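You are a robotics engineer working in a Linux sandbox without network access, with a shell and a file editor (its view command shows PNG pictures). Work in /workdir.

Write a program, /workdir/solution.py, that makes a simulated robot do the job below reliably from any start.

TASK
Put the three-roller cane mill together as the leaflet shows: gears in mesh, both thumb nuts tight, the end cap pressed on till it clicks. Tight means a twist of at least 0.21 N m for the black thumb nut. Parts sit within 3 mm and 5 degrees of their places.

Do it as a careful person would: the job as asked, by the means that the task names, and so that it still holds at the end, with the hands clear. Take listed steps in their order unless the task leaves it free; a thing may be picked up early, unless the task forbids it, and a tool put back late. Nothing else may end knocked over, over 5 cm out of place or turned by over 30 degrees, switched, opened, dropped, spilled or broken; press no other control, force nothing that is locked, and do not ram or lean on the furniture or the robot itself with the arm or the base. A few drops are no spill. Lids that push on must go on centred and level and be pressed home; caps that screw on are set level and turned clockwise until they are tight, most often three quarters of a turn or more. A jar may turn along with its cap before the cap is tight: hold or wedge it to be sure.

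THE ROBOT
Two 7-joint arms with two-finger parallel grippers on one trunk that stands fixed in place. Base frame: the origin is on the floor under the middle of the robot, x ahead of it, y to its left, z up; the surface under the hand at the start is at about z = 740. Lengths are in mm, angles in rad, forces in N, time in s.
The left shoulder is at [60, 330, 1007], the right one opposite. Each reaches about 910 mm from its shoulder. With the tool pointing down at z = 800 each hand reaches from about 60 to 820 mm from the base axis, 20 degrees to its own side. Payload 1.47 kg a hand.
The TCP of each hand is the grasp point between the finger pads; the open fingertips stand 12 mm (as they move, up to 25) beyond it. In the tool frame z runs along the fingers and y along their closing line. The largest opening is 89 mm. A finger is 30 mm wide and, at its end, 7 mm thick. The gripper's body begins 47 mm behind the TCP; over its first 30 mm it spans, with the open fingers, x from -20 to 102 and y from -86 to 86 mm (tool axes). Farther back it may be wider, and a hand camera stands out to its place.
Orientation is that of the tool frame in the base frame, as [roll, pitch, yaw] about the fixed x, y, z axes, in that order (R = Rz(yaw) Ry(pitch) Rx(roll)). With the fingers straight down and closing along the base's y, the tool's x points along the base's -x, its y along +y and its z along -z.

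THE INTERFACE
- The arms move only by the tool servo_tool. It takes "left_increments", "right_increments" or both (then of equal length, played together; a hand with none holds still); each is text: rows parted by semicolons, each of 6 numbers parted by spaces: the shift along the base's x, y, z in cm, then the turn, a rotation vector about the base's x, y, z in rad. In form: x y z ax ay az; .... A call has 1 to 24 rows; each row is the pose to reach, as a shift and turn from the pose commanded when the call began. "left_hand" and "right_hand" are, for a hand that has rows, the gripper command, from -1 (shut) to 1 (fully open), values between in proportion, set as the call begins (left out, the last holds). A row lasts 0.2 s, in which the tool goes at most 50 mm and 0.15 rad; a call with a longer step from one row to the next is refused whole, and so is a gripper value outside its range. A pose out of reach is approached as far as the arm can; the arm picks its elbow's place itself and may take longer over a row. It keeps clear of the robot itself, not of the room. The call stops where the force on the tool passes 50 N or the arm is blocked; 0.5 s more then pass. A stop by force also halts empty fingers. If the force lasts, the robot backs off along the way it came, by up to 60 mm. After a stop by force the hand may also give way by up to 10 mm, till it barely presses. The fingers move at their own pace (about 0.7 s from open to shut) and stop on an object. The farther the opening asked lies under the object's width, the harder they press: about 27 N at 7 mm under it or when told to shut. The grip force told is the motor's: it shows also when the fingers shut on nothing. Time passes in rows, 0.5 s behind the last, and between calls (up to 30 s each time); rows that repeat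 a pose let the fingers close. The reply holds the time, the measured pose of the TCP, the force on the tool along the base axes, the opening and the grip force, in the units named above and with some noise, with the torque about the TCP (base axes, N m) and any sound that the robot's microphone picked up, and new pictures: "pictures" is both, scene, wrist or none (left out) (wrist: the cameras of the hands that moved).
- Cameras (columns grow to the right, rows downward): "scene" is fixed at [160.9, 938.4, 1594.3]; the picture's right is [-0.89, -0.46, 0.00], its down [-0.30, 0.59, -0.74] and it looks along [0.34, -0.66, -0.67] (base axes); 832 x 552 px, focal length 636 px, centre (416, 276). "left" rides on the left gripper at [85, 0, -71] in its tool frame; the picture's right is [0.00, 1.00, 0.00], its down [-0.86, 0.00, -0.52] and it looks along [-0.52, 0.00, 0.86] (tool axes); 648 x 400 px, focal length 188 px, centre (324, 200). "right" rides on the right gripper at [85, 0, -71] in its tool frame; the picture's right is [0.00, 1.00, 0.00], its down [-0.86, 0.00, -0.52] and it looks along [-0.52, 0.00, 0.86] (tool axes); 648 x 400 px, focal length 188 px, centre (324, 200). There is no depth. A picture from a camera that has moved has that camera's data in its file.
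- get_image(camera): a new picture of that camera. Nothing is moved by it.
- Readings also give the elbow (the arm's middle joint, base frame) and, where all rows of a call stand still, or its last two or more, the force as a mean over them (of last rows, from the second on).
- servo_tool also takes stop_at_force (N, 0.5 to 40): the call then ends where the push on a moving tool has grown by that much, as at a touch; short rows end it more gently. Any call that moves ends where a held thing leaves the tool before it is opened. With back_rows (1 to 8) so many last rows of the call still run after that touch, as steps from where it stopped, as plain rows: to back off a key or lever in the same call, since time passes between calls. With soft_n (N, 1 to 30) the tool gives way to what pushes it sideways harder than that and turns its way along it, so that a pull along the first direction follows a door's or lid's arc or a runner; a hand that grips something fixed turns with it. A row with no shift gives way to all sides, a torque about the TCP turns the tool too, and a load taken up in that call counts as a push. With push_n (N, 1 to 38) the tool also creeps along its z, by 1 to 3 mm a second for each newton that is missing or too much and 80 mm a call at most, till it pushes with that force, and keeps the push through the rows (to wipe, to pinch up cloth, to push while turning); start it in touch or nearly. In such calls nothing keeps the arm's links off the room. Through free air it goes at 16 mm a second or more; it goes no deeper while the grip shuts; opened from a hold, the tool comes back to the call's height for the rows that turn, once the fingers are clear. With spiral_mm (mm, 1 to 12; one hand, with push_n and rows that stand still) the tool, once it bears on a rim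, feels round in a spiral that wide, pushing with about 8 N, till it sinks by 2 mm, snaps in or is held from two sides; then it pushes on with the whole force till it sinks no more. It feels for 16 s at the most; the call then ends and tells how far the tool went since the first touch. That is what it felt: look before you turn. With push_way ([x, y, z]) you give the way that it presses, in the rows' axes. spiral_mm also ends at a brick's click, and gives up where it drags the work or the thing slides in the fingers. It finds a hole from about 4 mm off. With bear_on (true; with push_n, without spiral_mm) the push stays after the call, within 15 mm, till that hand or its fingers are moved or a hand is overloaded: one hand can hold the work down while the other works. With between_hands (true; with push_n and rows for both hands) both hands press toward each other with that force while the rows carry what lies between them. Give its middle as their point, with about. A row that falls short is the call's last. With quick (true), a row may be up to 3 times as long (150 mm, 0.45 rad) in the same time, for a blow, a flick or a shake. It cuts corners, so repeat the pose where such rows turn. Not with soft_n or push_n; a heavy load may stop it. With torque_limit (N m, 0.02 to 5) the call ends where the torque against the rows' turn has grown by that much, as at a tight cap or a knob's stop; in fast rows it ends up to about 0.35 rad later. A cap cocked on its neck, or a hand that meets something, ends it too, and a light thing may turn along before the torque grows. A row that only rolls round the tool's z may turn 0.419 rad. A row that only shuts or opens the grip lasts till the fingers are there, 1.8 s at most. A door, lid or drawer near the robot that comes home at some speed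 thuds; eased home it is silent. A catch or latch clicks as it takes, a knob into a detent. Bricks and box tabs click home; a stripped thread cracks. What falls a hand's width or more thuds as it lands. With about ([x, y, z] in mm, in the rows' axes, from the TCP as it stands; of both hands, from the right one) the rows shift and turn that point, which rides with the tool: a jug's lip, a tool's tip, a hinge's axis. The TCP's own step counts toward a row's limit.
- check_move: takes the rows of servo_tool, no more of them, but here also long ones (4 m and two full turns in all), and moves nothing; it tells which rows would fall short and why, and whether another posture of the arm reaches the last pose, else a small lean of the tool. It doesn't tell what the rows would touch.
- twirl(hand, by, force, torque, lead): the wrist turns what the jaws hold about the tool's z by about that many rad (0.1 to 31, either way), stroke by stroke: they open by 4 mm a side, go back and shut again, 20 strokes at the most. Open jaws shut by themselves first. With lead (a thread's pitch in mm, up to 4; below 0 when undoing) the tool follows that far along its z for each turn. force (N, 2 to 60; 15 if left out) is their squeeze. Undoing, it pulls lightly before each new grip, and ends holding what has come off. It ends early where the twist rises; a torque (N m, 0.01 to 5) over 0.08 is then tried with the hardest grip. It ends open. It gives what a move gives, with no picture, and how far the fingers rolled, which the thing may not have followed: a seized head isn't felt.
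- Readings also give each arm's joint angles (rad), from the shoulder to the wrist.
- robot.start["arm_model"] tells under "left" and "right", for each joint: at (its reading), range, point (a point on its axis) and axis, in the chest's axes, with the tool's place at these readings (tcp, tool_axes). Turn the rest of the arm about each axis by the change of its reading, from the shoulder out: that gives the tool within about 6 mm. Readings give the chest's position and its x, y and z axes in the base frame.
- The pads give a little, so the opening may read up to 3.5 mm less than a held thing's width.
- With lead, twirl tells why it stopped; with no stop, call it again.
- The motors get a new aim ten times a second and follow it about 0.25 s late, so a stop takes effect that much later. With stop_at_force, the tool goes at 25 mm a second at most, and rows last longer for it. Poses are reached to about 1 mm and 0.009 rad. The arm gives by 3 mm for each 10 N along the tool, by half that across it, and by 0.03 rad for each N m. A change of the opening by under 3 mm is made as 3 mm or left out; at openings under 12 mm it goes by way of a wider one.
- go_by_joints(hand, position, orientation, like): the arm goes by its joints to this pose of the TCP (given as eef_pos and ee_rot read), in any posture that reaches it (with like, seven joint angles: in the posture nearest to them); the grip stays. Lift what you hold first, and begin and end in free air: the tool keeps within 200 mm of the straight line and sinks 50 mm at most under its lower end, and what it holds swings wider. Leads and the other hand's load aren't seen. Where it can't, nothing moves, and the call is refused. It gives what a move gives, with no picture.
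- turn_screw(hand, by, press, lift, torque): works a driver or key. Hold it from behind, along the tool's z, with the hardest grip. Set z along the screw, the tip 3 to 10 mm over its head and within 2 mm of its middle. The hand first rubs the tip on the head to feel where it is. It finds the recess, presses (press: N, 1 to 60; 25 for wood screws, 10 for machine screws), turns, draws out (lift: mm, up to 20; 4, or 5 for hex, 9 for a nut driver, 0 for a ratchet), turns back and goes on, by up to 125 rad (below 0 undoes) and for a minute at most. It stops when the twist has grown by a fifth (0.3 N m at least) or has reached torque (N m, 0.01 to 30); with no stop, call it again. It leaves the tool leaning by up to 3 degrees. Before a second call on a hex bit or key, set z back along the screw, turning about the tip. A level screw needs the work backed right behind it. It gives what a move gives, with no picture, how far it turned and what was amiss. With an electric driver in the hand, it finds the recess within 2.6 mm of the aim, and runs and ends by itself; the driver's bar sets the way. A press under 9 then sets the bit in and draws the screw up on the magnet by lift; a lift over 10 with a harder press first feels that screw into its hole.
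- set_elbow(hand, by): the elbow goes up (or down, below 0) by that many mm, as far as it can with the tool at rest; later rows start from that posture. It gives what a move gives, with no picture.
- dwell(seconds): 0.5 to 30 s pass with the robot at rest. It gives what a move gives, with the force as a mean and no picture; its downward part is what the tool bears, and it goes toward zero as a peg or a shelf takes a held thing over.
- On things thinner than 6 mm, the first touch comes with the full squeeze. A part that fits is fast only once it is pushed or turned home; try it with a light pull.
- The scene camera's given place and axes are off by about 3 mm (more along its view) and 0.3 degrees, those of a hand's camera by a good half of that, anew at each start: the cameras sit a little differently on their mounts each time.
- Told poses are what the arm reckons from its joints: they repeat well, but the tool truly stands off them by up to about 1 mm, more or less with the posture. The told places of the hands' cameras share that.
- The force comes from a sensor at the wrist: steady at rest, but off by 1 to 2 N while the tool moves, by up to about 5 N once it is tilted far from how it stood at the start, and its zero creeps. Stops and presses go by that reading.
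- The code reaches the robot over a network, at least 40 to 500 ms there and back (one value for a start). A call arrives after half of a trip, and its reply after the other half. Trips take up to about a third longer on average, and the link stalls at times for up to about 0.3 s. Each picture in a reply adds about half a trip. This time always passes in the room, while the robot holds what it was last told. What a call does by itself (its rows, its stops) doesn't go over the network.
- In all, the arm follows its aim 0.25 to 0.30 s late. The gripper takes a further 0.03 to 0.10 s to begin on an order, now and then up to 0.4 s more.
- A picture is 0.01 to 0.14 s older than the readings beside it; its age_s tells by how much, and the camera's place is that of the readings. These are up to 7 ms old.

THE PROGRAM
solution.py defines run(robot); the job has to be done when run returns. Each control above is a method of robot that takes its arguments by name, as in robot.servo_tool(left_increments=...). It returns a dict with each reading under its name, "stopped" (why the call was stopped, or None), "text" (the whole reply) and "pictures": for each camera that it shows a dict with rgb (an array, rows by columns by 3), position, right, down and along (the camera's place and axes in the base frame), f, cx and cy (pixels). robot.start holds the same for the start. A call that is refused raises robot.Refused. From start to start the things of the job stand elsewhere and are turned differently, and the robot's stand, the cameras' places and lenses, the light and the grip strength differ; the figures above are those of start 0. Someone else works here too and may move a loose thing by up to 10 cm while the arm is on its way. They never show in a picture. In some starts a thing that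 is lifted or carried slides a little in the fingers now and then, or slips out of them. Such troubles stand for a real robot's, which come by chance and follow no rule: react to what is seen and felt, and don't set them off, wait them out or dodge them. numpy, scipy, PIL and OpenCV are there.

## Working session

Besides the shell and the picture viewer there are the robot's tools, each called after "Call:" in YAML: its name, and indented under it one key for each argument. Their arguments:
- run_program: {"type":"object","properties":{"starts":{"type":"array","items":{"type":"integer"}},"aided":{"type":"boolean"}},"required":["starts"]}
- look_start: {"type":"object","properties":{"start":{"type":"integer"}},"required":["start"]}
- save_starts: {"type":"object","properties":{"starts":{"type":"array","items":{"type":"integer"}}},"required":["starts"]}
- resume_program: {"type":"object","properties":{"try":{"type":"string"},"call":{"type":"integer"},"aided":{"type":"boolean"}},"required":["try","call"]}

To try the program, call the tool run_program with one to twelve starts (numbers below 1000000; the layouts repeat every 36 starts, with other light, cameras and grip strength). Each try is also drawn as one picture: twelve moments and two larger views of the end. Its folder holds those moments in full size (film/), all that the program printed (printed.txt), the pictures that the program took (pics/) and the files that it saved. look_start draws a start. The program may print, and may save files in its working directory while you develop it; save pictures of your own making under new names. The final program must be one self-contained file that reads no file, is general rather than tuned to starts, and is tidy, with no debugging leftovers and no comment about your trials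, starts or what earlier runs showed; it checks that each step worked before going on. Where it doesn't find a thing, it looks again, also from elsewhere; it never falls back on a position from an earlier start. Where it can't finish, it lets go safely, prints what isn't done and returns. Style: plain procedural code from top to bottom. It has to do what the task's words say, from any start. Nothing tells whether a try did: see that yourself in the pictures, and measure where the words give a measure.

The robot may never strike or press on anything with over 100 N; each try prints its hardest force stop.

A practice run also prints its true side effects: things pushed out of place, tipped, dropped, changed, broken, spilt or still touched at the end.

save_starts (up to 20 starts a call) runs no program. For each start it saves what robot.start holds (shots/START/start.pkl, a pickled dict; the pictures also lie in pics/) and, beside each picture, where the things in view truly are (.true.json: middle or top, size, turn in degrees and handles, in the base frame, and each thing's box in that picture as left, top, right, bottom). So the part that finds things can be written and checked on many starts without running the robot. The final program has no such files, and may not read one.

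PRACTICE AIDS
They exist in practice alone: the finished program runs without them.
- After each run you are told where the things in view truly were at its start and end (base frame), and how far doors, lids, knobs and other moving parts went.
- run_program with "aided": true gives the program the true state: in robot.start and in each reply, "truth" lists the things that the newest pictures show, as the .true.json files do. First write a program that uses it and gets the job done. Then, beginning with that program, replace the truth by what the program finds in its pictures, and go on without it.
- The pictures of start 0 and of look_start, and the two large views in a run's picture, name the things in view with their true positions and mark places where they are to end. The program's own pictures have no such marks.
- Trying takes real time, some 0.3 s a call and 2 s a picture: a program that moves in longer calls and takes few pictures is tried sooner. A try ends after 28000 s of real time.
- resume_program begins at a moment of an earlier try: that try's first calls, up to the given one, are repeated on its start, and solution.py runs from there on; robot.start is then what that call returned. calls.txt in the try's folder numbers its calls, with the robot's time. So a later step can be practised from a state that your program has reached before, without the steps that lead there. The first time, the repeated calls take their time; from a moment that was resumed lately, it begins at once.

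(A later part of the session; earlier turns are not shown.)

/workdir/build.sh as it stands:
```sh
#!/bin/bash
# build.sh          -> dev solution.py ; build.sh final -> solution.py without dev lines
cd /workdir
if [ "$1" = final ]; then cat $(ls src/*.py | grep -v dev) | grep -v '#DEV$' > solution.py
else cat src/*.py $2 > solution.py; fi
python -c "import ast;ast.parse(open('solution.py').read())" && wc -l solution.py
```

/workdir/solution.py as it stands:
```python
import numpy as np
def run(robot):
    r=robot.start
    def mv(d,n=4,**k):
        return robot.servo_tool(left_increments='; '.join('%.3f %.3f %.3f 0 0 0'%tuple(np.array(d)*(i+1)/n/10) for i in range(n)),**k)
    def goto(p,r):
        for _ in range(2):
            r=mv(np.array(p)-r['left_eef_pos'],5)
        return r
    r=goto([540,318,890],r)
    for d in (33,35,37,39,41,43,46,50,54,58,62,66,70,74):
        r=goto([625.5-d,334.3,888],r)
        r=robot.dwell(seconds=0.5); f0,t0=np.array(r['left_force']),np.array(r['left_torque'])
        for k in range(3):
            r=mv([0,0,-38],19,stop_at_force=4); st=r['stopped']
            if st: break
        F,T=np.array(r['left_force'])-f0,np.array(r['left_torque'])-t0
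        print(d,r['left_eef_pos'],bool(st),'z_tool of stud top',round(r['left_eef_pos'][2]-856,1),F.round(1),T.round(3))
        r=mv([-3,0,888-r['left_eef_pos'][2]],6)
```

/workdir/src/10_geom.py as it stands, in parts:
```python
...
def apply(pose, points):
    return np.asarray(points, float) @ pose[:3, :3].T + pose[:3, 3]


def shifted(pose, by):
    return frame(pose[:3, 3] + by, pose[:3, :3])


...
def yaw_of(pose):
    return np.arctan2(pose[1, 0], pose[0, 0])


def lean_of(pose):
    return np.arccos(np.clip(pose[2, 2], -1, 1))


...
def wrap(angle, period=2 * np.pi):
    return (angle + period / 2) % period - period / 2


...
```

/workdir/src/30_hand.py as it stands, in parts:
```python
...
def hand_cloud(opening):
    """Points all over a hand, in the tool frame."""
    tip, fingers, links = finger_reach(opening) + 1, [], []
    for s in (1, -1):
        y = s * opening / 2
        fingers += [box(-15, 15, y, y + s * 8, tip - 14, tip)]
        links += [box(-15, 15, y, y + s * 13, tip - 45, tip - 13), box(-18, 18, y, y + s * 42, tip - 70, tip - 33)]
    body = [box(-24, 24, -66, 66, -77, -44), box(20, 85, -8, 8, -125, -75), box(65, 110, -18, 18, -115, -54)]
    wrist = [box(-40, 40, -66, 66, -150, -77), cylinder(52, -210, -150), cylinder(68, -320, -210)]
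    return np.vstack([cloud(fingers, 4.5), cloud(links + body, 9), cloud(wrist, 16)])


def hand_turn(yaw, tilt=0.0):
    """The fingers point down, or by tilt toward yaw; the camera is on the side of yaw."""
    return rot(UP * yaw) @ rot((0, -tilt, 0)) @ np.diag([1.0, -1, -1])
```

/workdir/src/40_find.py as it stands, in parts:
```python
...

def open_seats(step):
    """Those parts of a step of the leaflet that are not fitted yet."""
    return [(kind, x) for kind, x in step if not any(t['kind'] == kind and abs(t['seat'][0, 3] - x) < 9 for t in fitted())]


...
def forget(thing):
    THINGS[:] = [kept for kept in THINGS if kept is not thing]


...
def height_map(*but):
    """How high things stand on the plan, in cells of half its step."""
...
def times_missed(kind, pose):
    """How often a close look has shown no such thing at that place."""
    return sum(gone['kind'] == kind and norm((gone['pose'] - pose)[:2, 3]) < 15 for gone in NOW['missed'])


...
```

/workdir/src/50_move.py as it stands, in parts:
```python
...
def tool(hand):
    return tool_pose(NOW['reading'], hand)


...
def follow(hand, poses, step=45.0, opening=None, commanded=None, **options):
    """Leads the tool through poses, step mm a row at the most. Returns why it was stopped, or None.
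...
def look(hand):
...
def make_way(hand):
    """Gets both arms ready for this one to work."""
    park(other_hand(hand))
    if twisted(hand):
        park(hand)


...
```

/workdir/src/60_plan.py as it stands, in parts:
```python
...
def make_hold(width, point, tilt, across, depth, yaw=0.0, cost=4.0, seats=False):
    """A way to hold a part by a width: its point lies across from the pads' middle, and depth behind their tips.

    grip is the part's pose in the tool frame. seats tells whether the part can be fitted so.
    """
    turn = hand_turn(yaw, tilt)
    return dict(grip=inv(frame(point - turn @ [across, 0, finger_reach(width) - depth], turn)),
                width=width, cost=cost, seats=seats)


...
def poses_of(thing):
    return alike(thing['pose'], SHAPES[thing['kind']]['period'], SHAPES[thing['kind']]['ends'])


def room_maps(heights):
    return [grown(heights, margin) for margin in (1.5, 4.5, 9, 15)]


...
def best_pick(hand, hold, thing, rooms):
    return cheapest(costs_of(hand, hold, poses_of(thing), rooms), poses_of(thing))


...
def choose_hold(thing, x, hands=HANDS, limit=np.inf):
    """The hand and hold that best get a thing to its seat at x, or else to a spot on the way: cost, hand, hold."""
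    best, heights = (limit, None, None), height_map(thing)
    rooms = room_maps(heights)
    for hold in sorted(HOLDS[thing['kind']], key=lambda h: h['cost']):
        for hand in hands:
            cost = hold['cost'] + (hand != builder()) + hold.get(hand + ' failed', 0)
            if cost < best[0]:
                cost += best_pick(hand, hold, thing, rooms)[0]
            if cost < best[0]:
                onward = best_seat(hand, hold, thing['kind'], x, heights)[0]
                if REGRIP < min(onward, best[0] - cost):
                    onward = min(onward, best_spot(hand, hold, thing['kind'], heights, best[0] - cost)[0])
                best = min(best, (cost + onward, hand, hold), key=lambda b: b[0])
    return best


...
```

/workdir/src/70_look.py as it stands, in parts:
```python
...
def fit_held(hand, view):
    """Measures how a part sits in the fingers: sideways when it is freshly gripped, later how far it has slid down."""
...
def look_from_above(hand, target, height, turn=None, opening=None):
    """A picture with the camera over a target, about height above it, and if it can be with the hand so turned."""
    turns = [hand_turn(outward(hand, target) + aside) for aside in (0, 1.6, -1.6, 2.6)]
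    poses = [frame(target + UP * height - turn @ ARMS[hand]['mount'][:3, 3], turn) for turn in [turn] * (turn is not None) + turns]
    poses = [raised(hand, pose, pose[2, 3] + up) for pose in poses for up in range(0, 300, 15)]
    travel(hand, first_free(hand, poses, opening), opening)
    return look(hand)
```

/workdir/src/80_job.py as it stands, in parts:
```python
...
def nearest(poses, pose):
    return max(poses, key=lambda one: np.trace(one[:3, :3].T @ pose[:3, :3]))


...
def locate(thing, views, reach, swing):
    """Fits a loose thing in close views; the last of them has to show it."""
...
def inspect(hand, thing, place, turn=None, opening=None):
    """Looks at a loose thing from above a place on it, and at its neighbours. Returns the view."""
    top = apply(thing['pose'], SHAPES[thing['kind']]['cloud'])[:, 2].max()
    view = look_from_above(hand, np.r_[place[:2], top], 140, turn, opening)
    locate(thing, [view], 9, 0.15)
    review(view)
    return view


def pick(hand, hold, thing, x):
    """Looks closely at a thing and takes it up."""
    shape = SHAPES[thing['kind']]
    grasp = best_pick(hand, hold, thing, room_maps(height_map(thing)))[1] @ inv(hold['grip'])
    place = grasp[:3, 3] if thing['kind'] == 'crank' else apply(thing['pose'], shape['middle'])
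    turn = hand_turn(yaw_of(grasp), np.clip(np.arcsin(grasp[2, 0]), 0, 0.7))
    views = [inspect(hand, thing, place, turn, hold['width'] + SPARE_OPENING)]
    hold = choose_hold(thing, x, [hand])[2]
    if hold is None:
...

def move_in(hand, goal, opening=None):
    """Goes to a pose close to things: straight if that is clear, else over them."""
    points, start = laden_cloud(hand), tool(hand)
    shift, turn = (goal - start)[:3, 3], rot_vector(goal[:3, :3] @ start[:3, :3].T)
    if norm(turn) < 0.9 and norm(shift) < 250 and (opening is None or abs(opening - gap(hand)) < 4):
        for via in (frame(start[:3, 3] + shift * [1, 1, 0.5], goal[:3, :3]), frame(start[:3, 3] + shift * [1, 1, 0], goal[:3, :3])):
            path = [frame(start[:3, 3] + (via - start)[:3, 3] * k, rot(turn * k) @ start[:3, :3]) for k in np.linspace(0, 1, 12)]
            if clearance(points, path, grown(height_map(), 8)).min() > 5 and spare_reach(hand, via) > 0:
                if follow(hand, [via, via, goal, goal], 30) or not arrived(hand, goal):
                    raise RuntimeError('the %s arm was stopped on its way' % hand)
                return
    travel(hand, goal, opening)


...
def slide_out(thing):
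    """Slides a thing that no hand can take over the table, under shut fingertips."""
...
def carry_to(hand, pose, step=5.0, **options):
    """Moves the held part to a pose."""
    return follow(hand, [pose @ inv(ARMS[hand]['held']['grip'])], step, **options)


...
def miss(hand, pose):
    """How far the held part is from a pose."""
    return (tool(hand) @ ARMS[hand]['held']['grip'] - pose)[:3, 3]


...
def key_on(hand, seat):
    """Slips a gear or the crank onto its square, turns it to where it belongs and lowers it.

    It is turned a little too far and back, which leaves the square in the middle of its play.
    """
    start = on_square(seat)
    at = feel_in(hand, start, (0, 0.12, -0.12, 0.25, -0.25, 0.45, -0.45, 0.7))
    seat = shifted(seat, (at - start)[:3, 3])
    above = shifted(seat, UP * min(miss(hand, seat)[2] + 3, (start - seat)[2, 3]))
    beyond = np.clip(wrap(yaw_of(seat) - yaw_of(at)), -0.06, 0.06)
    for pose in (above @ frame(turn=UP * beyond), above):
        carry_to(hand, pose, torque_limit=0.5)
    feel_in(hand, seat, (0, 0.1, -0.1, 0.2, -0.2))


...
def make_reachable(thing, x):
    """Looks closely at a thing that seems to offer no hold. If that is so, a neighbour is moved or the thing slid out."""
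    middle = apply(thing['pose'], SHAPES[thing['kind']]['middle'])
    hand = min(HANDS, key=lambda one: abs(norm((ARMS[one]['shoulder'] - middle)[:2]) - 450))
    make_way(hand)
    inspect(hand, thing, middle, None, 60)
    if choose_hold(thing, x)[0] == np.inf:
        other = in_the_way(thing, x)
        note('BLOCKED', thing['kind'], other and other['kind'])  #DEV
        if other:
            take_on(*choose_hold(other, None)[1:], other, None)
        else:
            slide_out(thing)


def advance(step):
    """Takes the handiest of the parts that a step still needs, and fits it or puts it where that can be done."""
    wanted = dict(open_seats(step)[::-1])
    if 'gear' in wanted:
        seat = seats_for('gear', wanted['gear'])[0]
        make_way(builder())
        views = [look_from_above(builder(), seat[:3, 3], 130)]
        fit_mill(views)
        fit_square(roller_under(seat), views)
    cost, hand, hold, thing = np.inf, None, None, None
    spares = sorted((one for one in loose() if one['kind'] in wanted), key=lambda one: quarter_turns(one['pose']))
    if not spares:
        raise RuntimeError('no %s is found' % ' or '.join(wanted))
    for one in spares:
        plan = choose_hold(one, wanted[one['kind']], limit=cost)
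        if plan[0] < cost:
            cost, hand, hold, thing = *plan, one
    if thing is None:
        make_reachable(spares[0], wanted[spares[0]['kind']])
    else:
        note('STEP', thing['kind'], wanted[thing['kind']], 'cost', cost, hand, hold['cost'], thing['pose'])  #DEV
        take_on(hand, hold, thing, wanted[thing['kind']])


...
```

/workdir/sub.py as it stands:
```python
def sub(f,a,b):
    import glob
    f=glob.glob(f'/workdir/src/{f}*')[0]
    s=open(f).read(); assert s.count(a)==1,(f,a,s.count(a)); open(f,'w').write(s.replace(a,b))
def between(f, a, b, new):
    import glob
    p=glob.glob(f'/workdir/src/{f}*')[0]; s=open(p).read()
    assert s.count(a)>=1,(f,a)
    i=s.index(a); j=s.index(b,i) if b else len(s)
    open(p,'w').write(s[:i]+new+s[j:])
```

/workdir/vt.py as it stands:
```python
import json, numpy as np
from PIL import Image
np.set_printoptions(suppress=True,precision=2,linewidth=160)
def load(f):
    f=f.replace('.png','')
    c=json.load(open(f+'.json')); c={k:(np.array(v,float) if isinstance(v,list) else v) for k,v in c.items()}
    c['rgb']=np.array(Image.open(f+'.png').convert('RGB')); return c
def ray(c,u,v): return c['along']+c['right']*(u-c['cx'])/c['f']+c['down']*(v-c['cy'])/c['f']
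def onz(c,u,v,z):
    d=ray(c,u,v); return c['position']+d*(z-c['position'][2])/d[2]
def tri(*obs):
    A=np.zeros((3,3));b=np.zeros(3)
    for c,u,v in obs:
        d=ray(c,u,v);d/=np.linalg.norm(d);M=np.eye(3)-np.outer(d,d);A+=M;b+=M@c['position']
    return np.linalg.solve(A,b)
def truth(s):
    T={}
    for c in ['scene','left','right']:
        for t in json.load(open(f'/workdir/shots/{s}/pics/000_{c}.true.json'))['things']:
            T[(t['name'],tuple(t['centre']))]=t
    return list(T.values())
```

View /workdir/v/m.png

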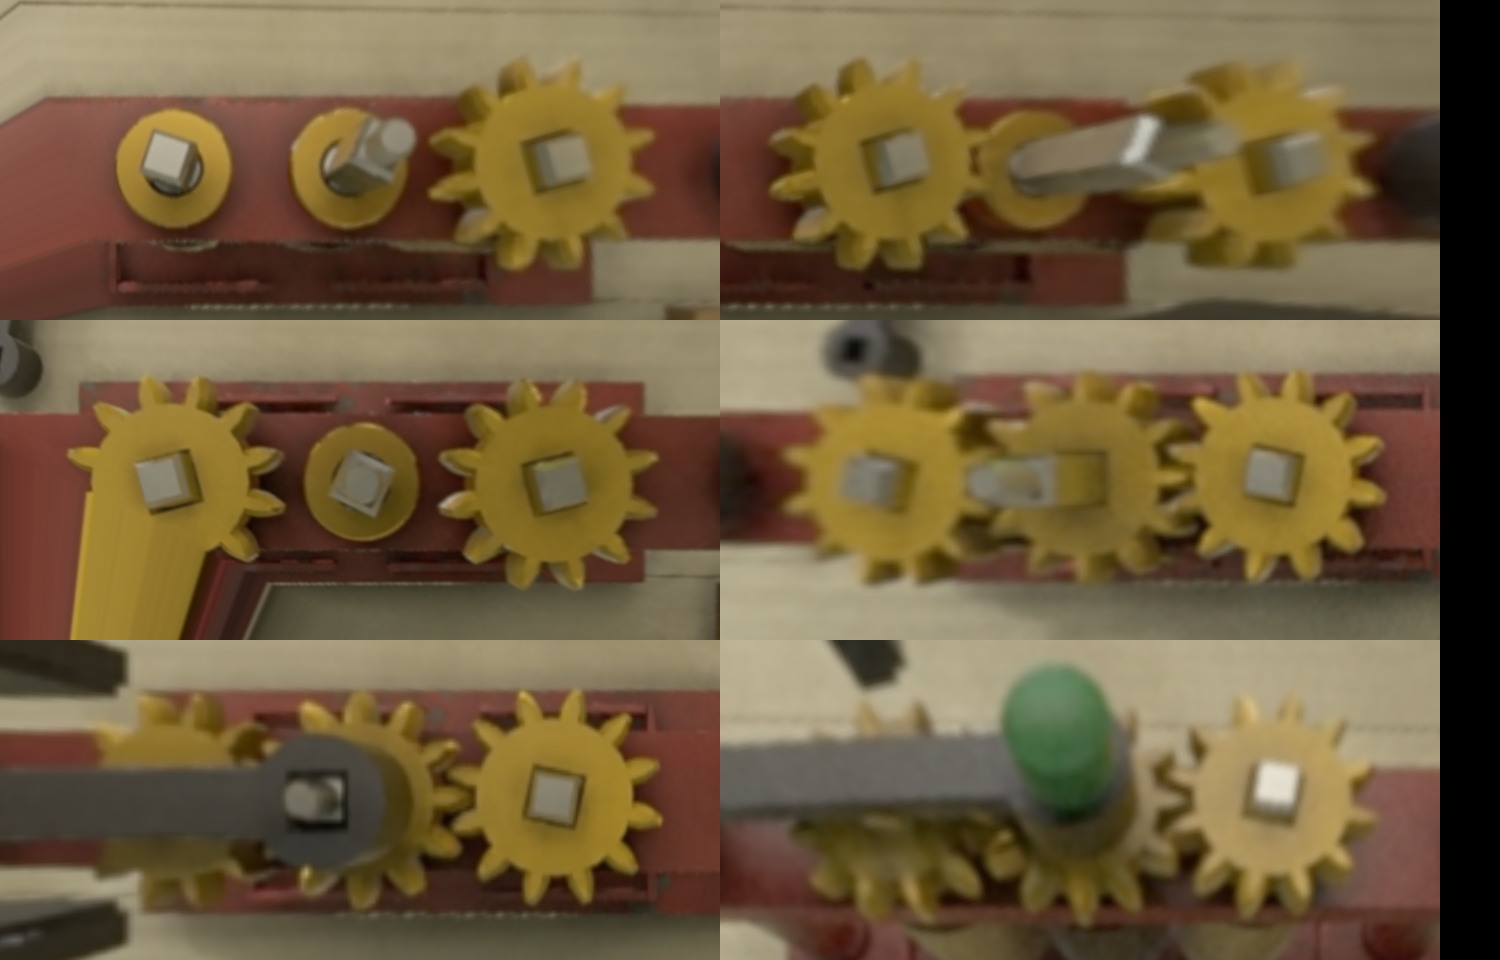

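```bash
cd /workdir; cat > t.py <<'E'
from sub import *
sub('30', """        fingers += [box(-15, 15, y, y + s * 8, tip - 14, tip)]
        links += [box(-15, 15, y, y + s * 13, tip - 45, tip - 13), box(-18, 18, y, y + s * 42, tip - 70, tip - 33)]""",
"""        fingers += [box(-15, 15, y, y + s * 8, tip - 7, tip), box(-15, 15, y, y + s * 15, tip - 15, tip - 6.5)]
        links += [box(-15, 15, y, y + s * 15, tip - 45, tip - 15), box(-18, 18, y, y + s * 44, tip - 70, tip - 35)]""")
between('80', 'def pick(hand', 'def move_in(', '''def close_on(hand, hold, thing, view):
    """Brings the fingers round a thing, after a second look from just above it, and shuts them."""
    thing['pose'] = best_pick(hand, hold, thing, room_maps(height_map(thing)))[1]
    grasp, width = thing['pose'] @ inv(hold['grip']), hold['width']
    rise = min(50, top_of(thing) + 12 - apply(grasp, hand_cloud(width))[:, 2].min())
    move_in(hand, shifted(grasp, UP * rise), width + SPARE_OPENING)
    locate(thing, [view, look(hand)], 0, 0)
    thing['pose'] = nearest(poses_of(thing), grasp @ hold['grip'])
    if lean_of(inv(thing['pose']) @ grasp @ hold['grip']) > 0.25:
        raise RuntimeError('the %s lies otherwise than it seemed' % thing['kind'])
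    grasp = thing['pose'] @ inv(hold['grip'])
    if follow(hand, [shifted(grasp, UP * rise), grasp], 4, stop_at_force=6):
        raise RuntimeError('the fingers met something beside the %s' % thing['kind'])
    follow(hand, [grasp] * 2, opening=width - 9)
    if abs(gap(hand) - width) > 4:
        follow(hand, [grasp] * 2, opening=width + SPARE_OPENING)
        raise RuntimeError('the fingers missed the %s' % thing['kind'])


def pick(hand, hold, thing, x):
    """Looks closely at a thing and takes it up. A hold that fails counts as dearer from then on."""
    grasp = best_pick(hand, hold, thing, room_maps(height_map(thing)))[1] @ inv(hold['grip'])
    place = grasp[:3, 3] if thing['kind'] == 'crank' else middle_of(thing)
    turn = hand_turn(yaw_of(grasp), np.clip(np.arcsin(grasp[2, 0]), 0, 0.7))
    view = inspect(hand, thing, place, turn, hold['width'] + SPARE_OPENING)
    hold = choose_hold(thing, x, [hand])[2]
    if hold is None:
        raise RuntimeError('the %s hand finds no hold on the %s' % (hand, thing['kind']))
    try:
        close_on(hand, hold, thing, view)
    except RuntimeError:
        hold['failures'][hand] += 1
        NOW['missed'].append(dict(thing))
        raise
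    forget(thing)
    grip = inv(tool(hand)) @ thing['pose']
    grip[1, 3] = hold['grip'][1, 3]
    ARMS[hand]['held'] = dict(kind=thing['kind'], hold=hold, width=hold['width'], grip=grip)
    fit_held(hand, look(hand))
    if follow(hand, [shifted(tool(hand), UP * 12)], 6):
        raise RuntimeError('the %s does not come up' % thing['kind'])


''')
sub('60', "width=width, cost=cost, seats=seats)", "width=width, cost=cost, seats=seats, failures=dict.fromkeys(HANDS, 0))")
sub('60', "hold.get(hand + ' failed', 0)", "2 * hold['failures'][hand]")
sub('80', """    top = apply(thing['pose'], SHAPES[thing['kind']]['cloud'])[:, 2].max()
    view = look_from_above(hand, np.r_[place[:2], top], 140, turn, opening)""", """    view = look_from_above(hand, np.r_[place[:2], top_of(thing)], 140, turn, opening)""")
sub('80', """    middle = apply(thing['pose'], SHAPES[thing['kind']]['middle'])
    hand = min(HANDS, key=lambda one: abs(norm((ARMS[one]['shoulder'] - middle)[:2]) - 450))
    make_way(hand)
    inspect(hand, thing, middle, None, 60)""", """    hand = min(HANDS, key=lambda one: abs(norm((ARMS[one]['shoulder'] - middle_of(thing))[:2]) - 450))
    make_way(hand)
    inspect(hand, thing, middle_of(thing), None, 60)""")
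sub('40', """def open_seats(step):""", """def middle_of(thing):
    return apply(thing['pose'], SHAPES[thing['kind']]['middle'])


def top_of(thing):
    return apply(thing['pose'], SHAPES[thing['kind']]['cloud'])[:, 2].max()


def open_seats(step):""")
sub('40', "How often a close look has shown no such thing at that place.", "How often such a thing was not seen from close by, or could not be taken, at that place.")
sub('80', """        make_reachable(spares[0], wanted[spares[0]['kind']])
    else:""", """        make_reachable(spares[0], wanted[spares[0]['kind']])
    elif times_missed(thing['kind'], thing['pose']) % 4 == 3:
        NOW['missed'].append(dict(thing))
        slide_out(thing)
    else:""")
sub('80', '''    """Takes the handiest of the parts that a step still needs, and fits it or puts it where that can be done."""''',
'''    """Takes the handiest of the parts that a step still needs, and fits it or puts it where that can be done.

    One that the fingers keep missing is slid to another place first.
    """''')
sub('80', """    above = shifted(seat, UP * min(miss(hand, seat)[2] + 3, (start - seat)[2, 3]))
    beyond = np.clip(wrap(yaw_of(seat) - yaw_of(at)), -0.06, 0.06)
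    for pose in""", """    above = shifted(seat, UP * (start - seat)[2, 3])
    beyond = np.clip(wrap(yaw_of(seat) - yaw_of(at)), -0.06, 0.06)
    if miss(hand, at)[2] < -6:
        carry_to(hand, at, 2.0, stop_at_force=12)
    for pose in""")
E
./py t.py; ./build.sh; (timeout 570 ./py tplan.py 29 0 8 12 13 15 16 17 18 19 > /tmp/a.txt 2>&1 &  timeout 570 ./py tplan.py 21 22 23 24 25 27 30 31 32 33 35 > /tmp/b.txt 2>&1; wait); cat /tmp/a.txt /tmp/b.txt
```

```text
1912 solution.py
Traceback (most recent call last):
  File "/workdir/tplan.py", line 1, in <module>
    from dev import *
  File "/workdir/dev.py", line 109, in <module>
    if os.path.exists('/workdir/v/m.png'): os.remove('/workdir/v/m.png')
                                           ~~~~~~~~~^^^^^^^^^^^^^^^^^^^^
FileNotFoundError: [Errno 2] No such file or directory: '/workdir/v/m.png'
21 <549.0 242.0 7 -90 l far 531 unseen ['leaflet'] (cap r 9) 11s
22 <583.0 207.0 7 -91 l far 574 unseen [] (nut r 11) (gear r 9) (crank r 11) 14s
23 <543.0 277.0 7 -90 l far 512 unseen ['rack'] (gear r 11) (gear r 9) 14s
24 <603.0 78.0 74 -85 l far 665 unseen ['block'] (gear r 9) 13s
25 <532.0 228.0 7 -91 l far 519 unseen [] (crank r 11) 12s
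27 <583.0 143.0 7 -92 l far 602 unseen [] (gear r 9) (gear r 9) (cap r 9) 14s
30 <530.0 131.0 7 -15 l far 627 unseen [] (nut r 9) 12s
31 <590.0 250.0 7 -90 l far 566 unseen ['block'] (pale roller l 14) (bush l 10) (nut r 9) (gear l 10) (gear r 9) crank l 6 (cap l 16) 18s
32 <529.0 265.0 7 -96 l far 492 unseen ['block'] (gear r 9) (cap r 11) 13s
33 <581.0 293.0 7 -92 l far 540 unseen [] (gear r 9) crank l 5 12s
35 <589.0 206.0 7 -92 l far 578 unseen [] (gear r 11) (gear r 10) 13s
```

```bash
cd /workdir; (timeout 570 ./py tplan.py 29 0 8 12 13 15 16 17 18 19 1 3 5 > /tmp/a.txt 2>&1 &  timeout 570 ./py tplan.py 2 4 6 7 9 10 11 14 20 26 28 34 > /tmp/b.txt 2>&1; wait); cat /tmp/a.txt /tmp/b.txt; timeout 300 ./py smoke.py
```

```text
29 <631.0 216.0 7 -89 l far 618 unseen [] SLIDE plate [-21.21, 21.21, 0.0] 4s (bush l 10) (bush l 12) (nut l 10) (nut r 9) (gear r 9) (gear r 9) (gear r 10) 29s
0 <607.0 176.0 7 -87 l far 616 unseen [] (gear r 9) (gear r 9) 13s
8 <537.0 124.0 7 -86 l far 583 unseen [] (nut l 10) (cap r 11) 12s
12 <618.0 141.0 7 -89 l far 639 unseen [] (nut l 12) (gear r 10) (crank r 14) (cap r 9) 15s
13 <527.0 230.0 7 -92 l far 512 unseen ['block'] crank l 5 12s
15 <476.0 287.0 7 -90 l far 446 unseen [] crank l 7 12s
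16 <549.0 172.0 7 -82 l far 575 unseen [] (gear r 9) (gear r 9) 14s
17 <568.0 264.0 7 -84 l far 552 unseen [] (bush l 10) (gear l 10) (gear r 9) crank l 6 14s
18 <535.0 151.0 7 -89 l far 562 unseen ['block']  10s
19 <540.0 250.0 7 -90 l far 519 unseen ['rack'] (gear r 12) (gear r 9) (cap r 11) 16s
1 <617.0 52.0 74 -7 l far 735 unseen [] crank l 11 13s
3 <532.0 103.0 7 -89 l far 586 unseen []  9s
5 <577.0 124.0 7 -80 l far 627 unseen ['block'] (bush l 11) (gear r 9) (gear r 12) 13s
2 <599.0 206.0 7 -92 l far 587 unseen [] CLEAR bush for dark roller (dark roller l 13) (bush l 10) (gear l 10) (gear r 11) crank l 7 (cap r 9) 14s
4 <593.0 194.0 7 -89 l far 592 unseen [] (pale roller l 15) (gear r 12) (cap r 9) 11s
6 <540.0 250.0 7 -90 l far 519 unseen ['block'] (pale roller l 14) (gear r 9) crank l 5 15s
7 <531.0 297.0 7 -96 l far 491 unseen ['leaflet'] (crank r 10) 10s
9 <583.0 158.0 7 -94 l far 591 unseen [] (dark roller l 13) (nut r 12) (gear r 9) (cap l 10) 13s
10 <640.0 256.0 7 -107 l far 616 unseen ['block'] (dark roller l 31) (dark roller l 15) (pale roller l 44) (pale roller l 14) (bush l 10) (gear r 9) (gear r 9) crank l 5 17s
11 <507.0 126.0 7 -90 l far 551 unseen [] (pale roller l 15) SLIDE plate [-10.61, 10.61, 0.0] 3s (nut r 11) 17s
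14 <698.0 256.0 7 -175 l far 758 unseen ['block'] (pale roller l 14) (nut l 10) (gear r 9) crank l 10 15s
20 <547.0 204.0 7 -86 l far 552 unseen [] CLEAR bush for dark roller (dark roller l 14) (gear r 9) 12s
26 <609.0 273.0 7 -78 l far 599 unseen [] (dark roller l 14) SLIDE plate [-27.72, 11.48, 0.0] 3s (gear r 12) (crank r 11) (cap l 11) 17s
28 <410.0 179.0 7 -90 l far 441 unseen ['block'] plate l 10 12s
34 <609.0 279.0 7 -47 l far 644 unseen ['rack'] (gear r 9) (gear r 12) 12s
Trying again: the dark roller is not where it was
Trying again: the mill does not look as it should
Not done: a dark roller is not fitted; a pale roller is not fitted; a pale roller is not fitted; a pillar is not fitted; a pillar is not fitted; a plate is not fitted; a bush is not fitted; a bush is not fitted; a bush is not fitted; a nut is not fitted; a nut is not fitted; a gear is not fitted; a gear is not fitted; a gear is not fitted; a crank is not fitted; a cap is not fitted.
```

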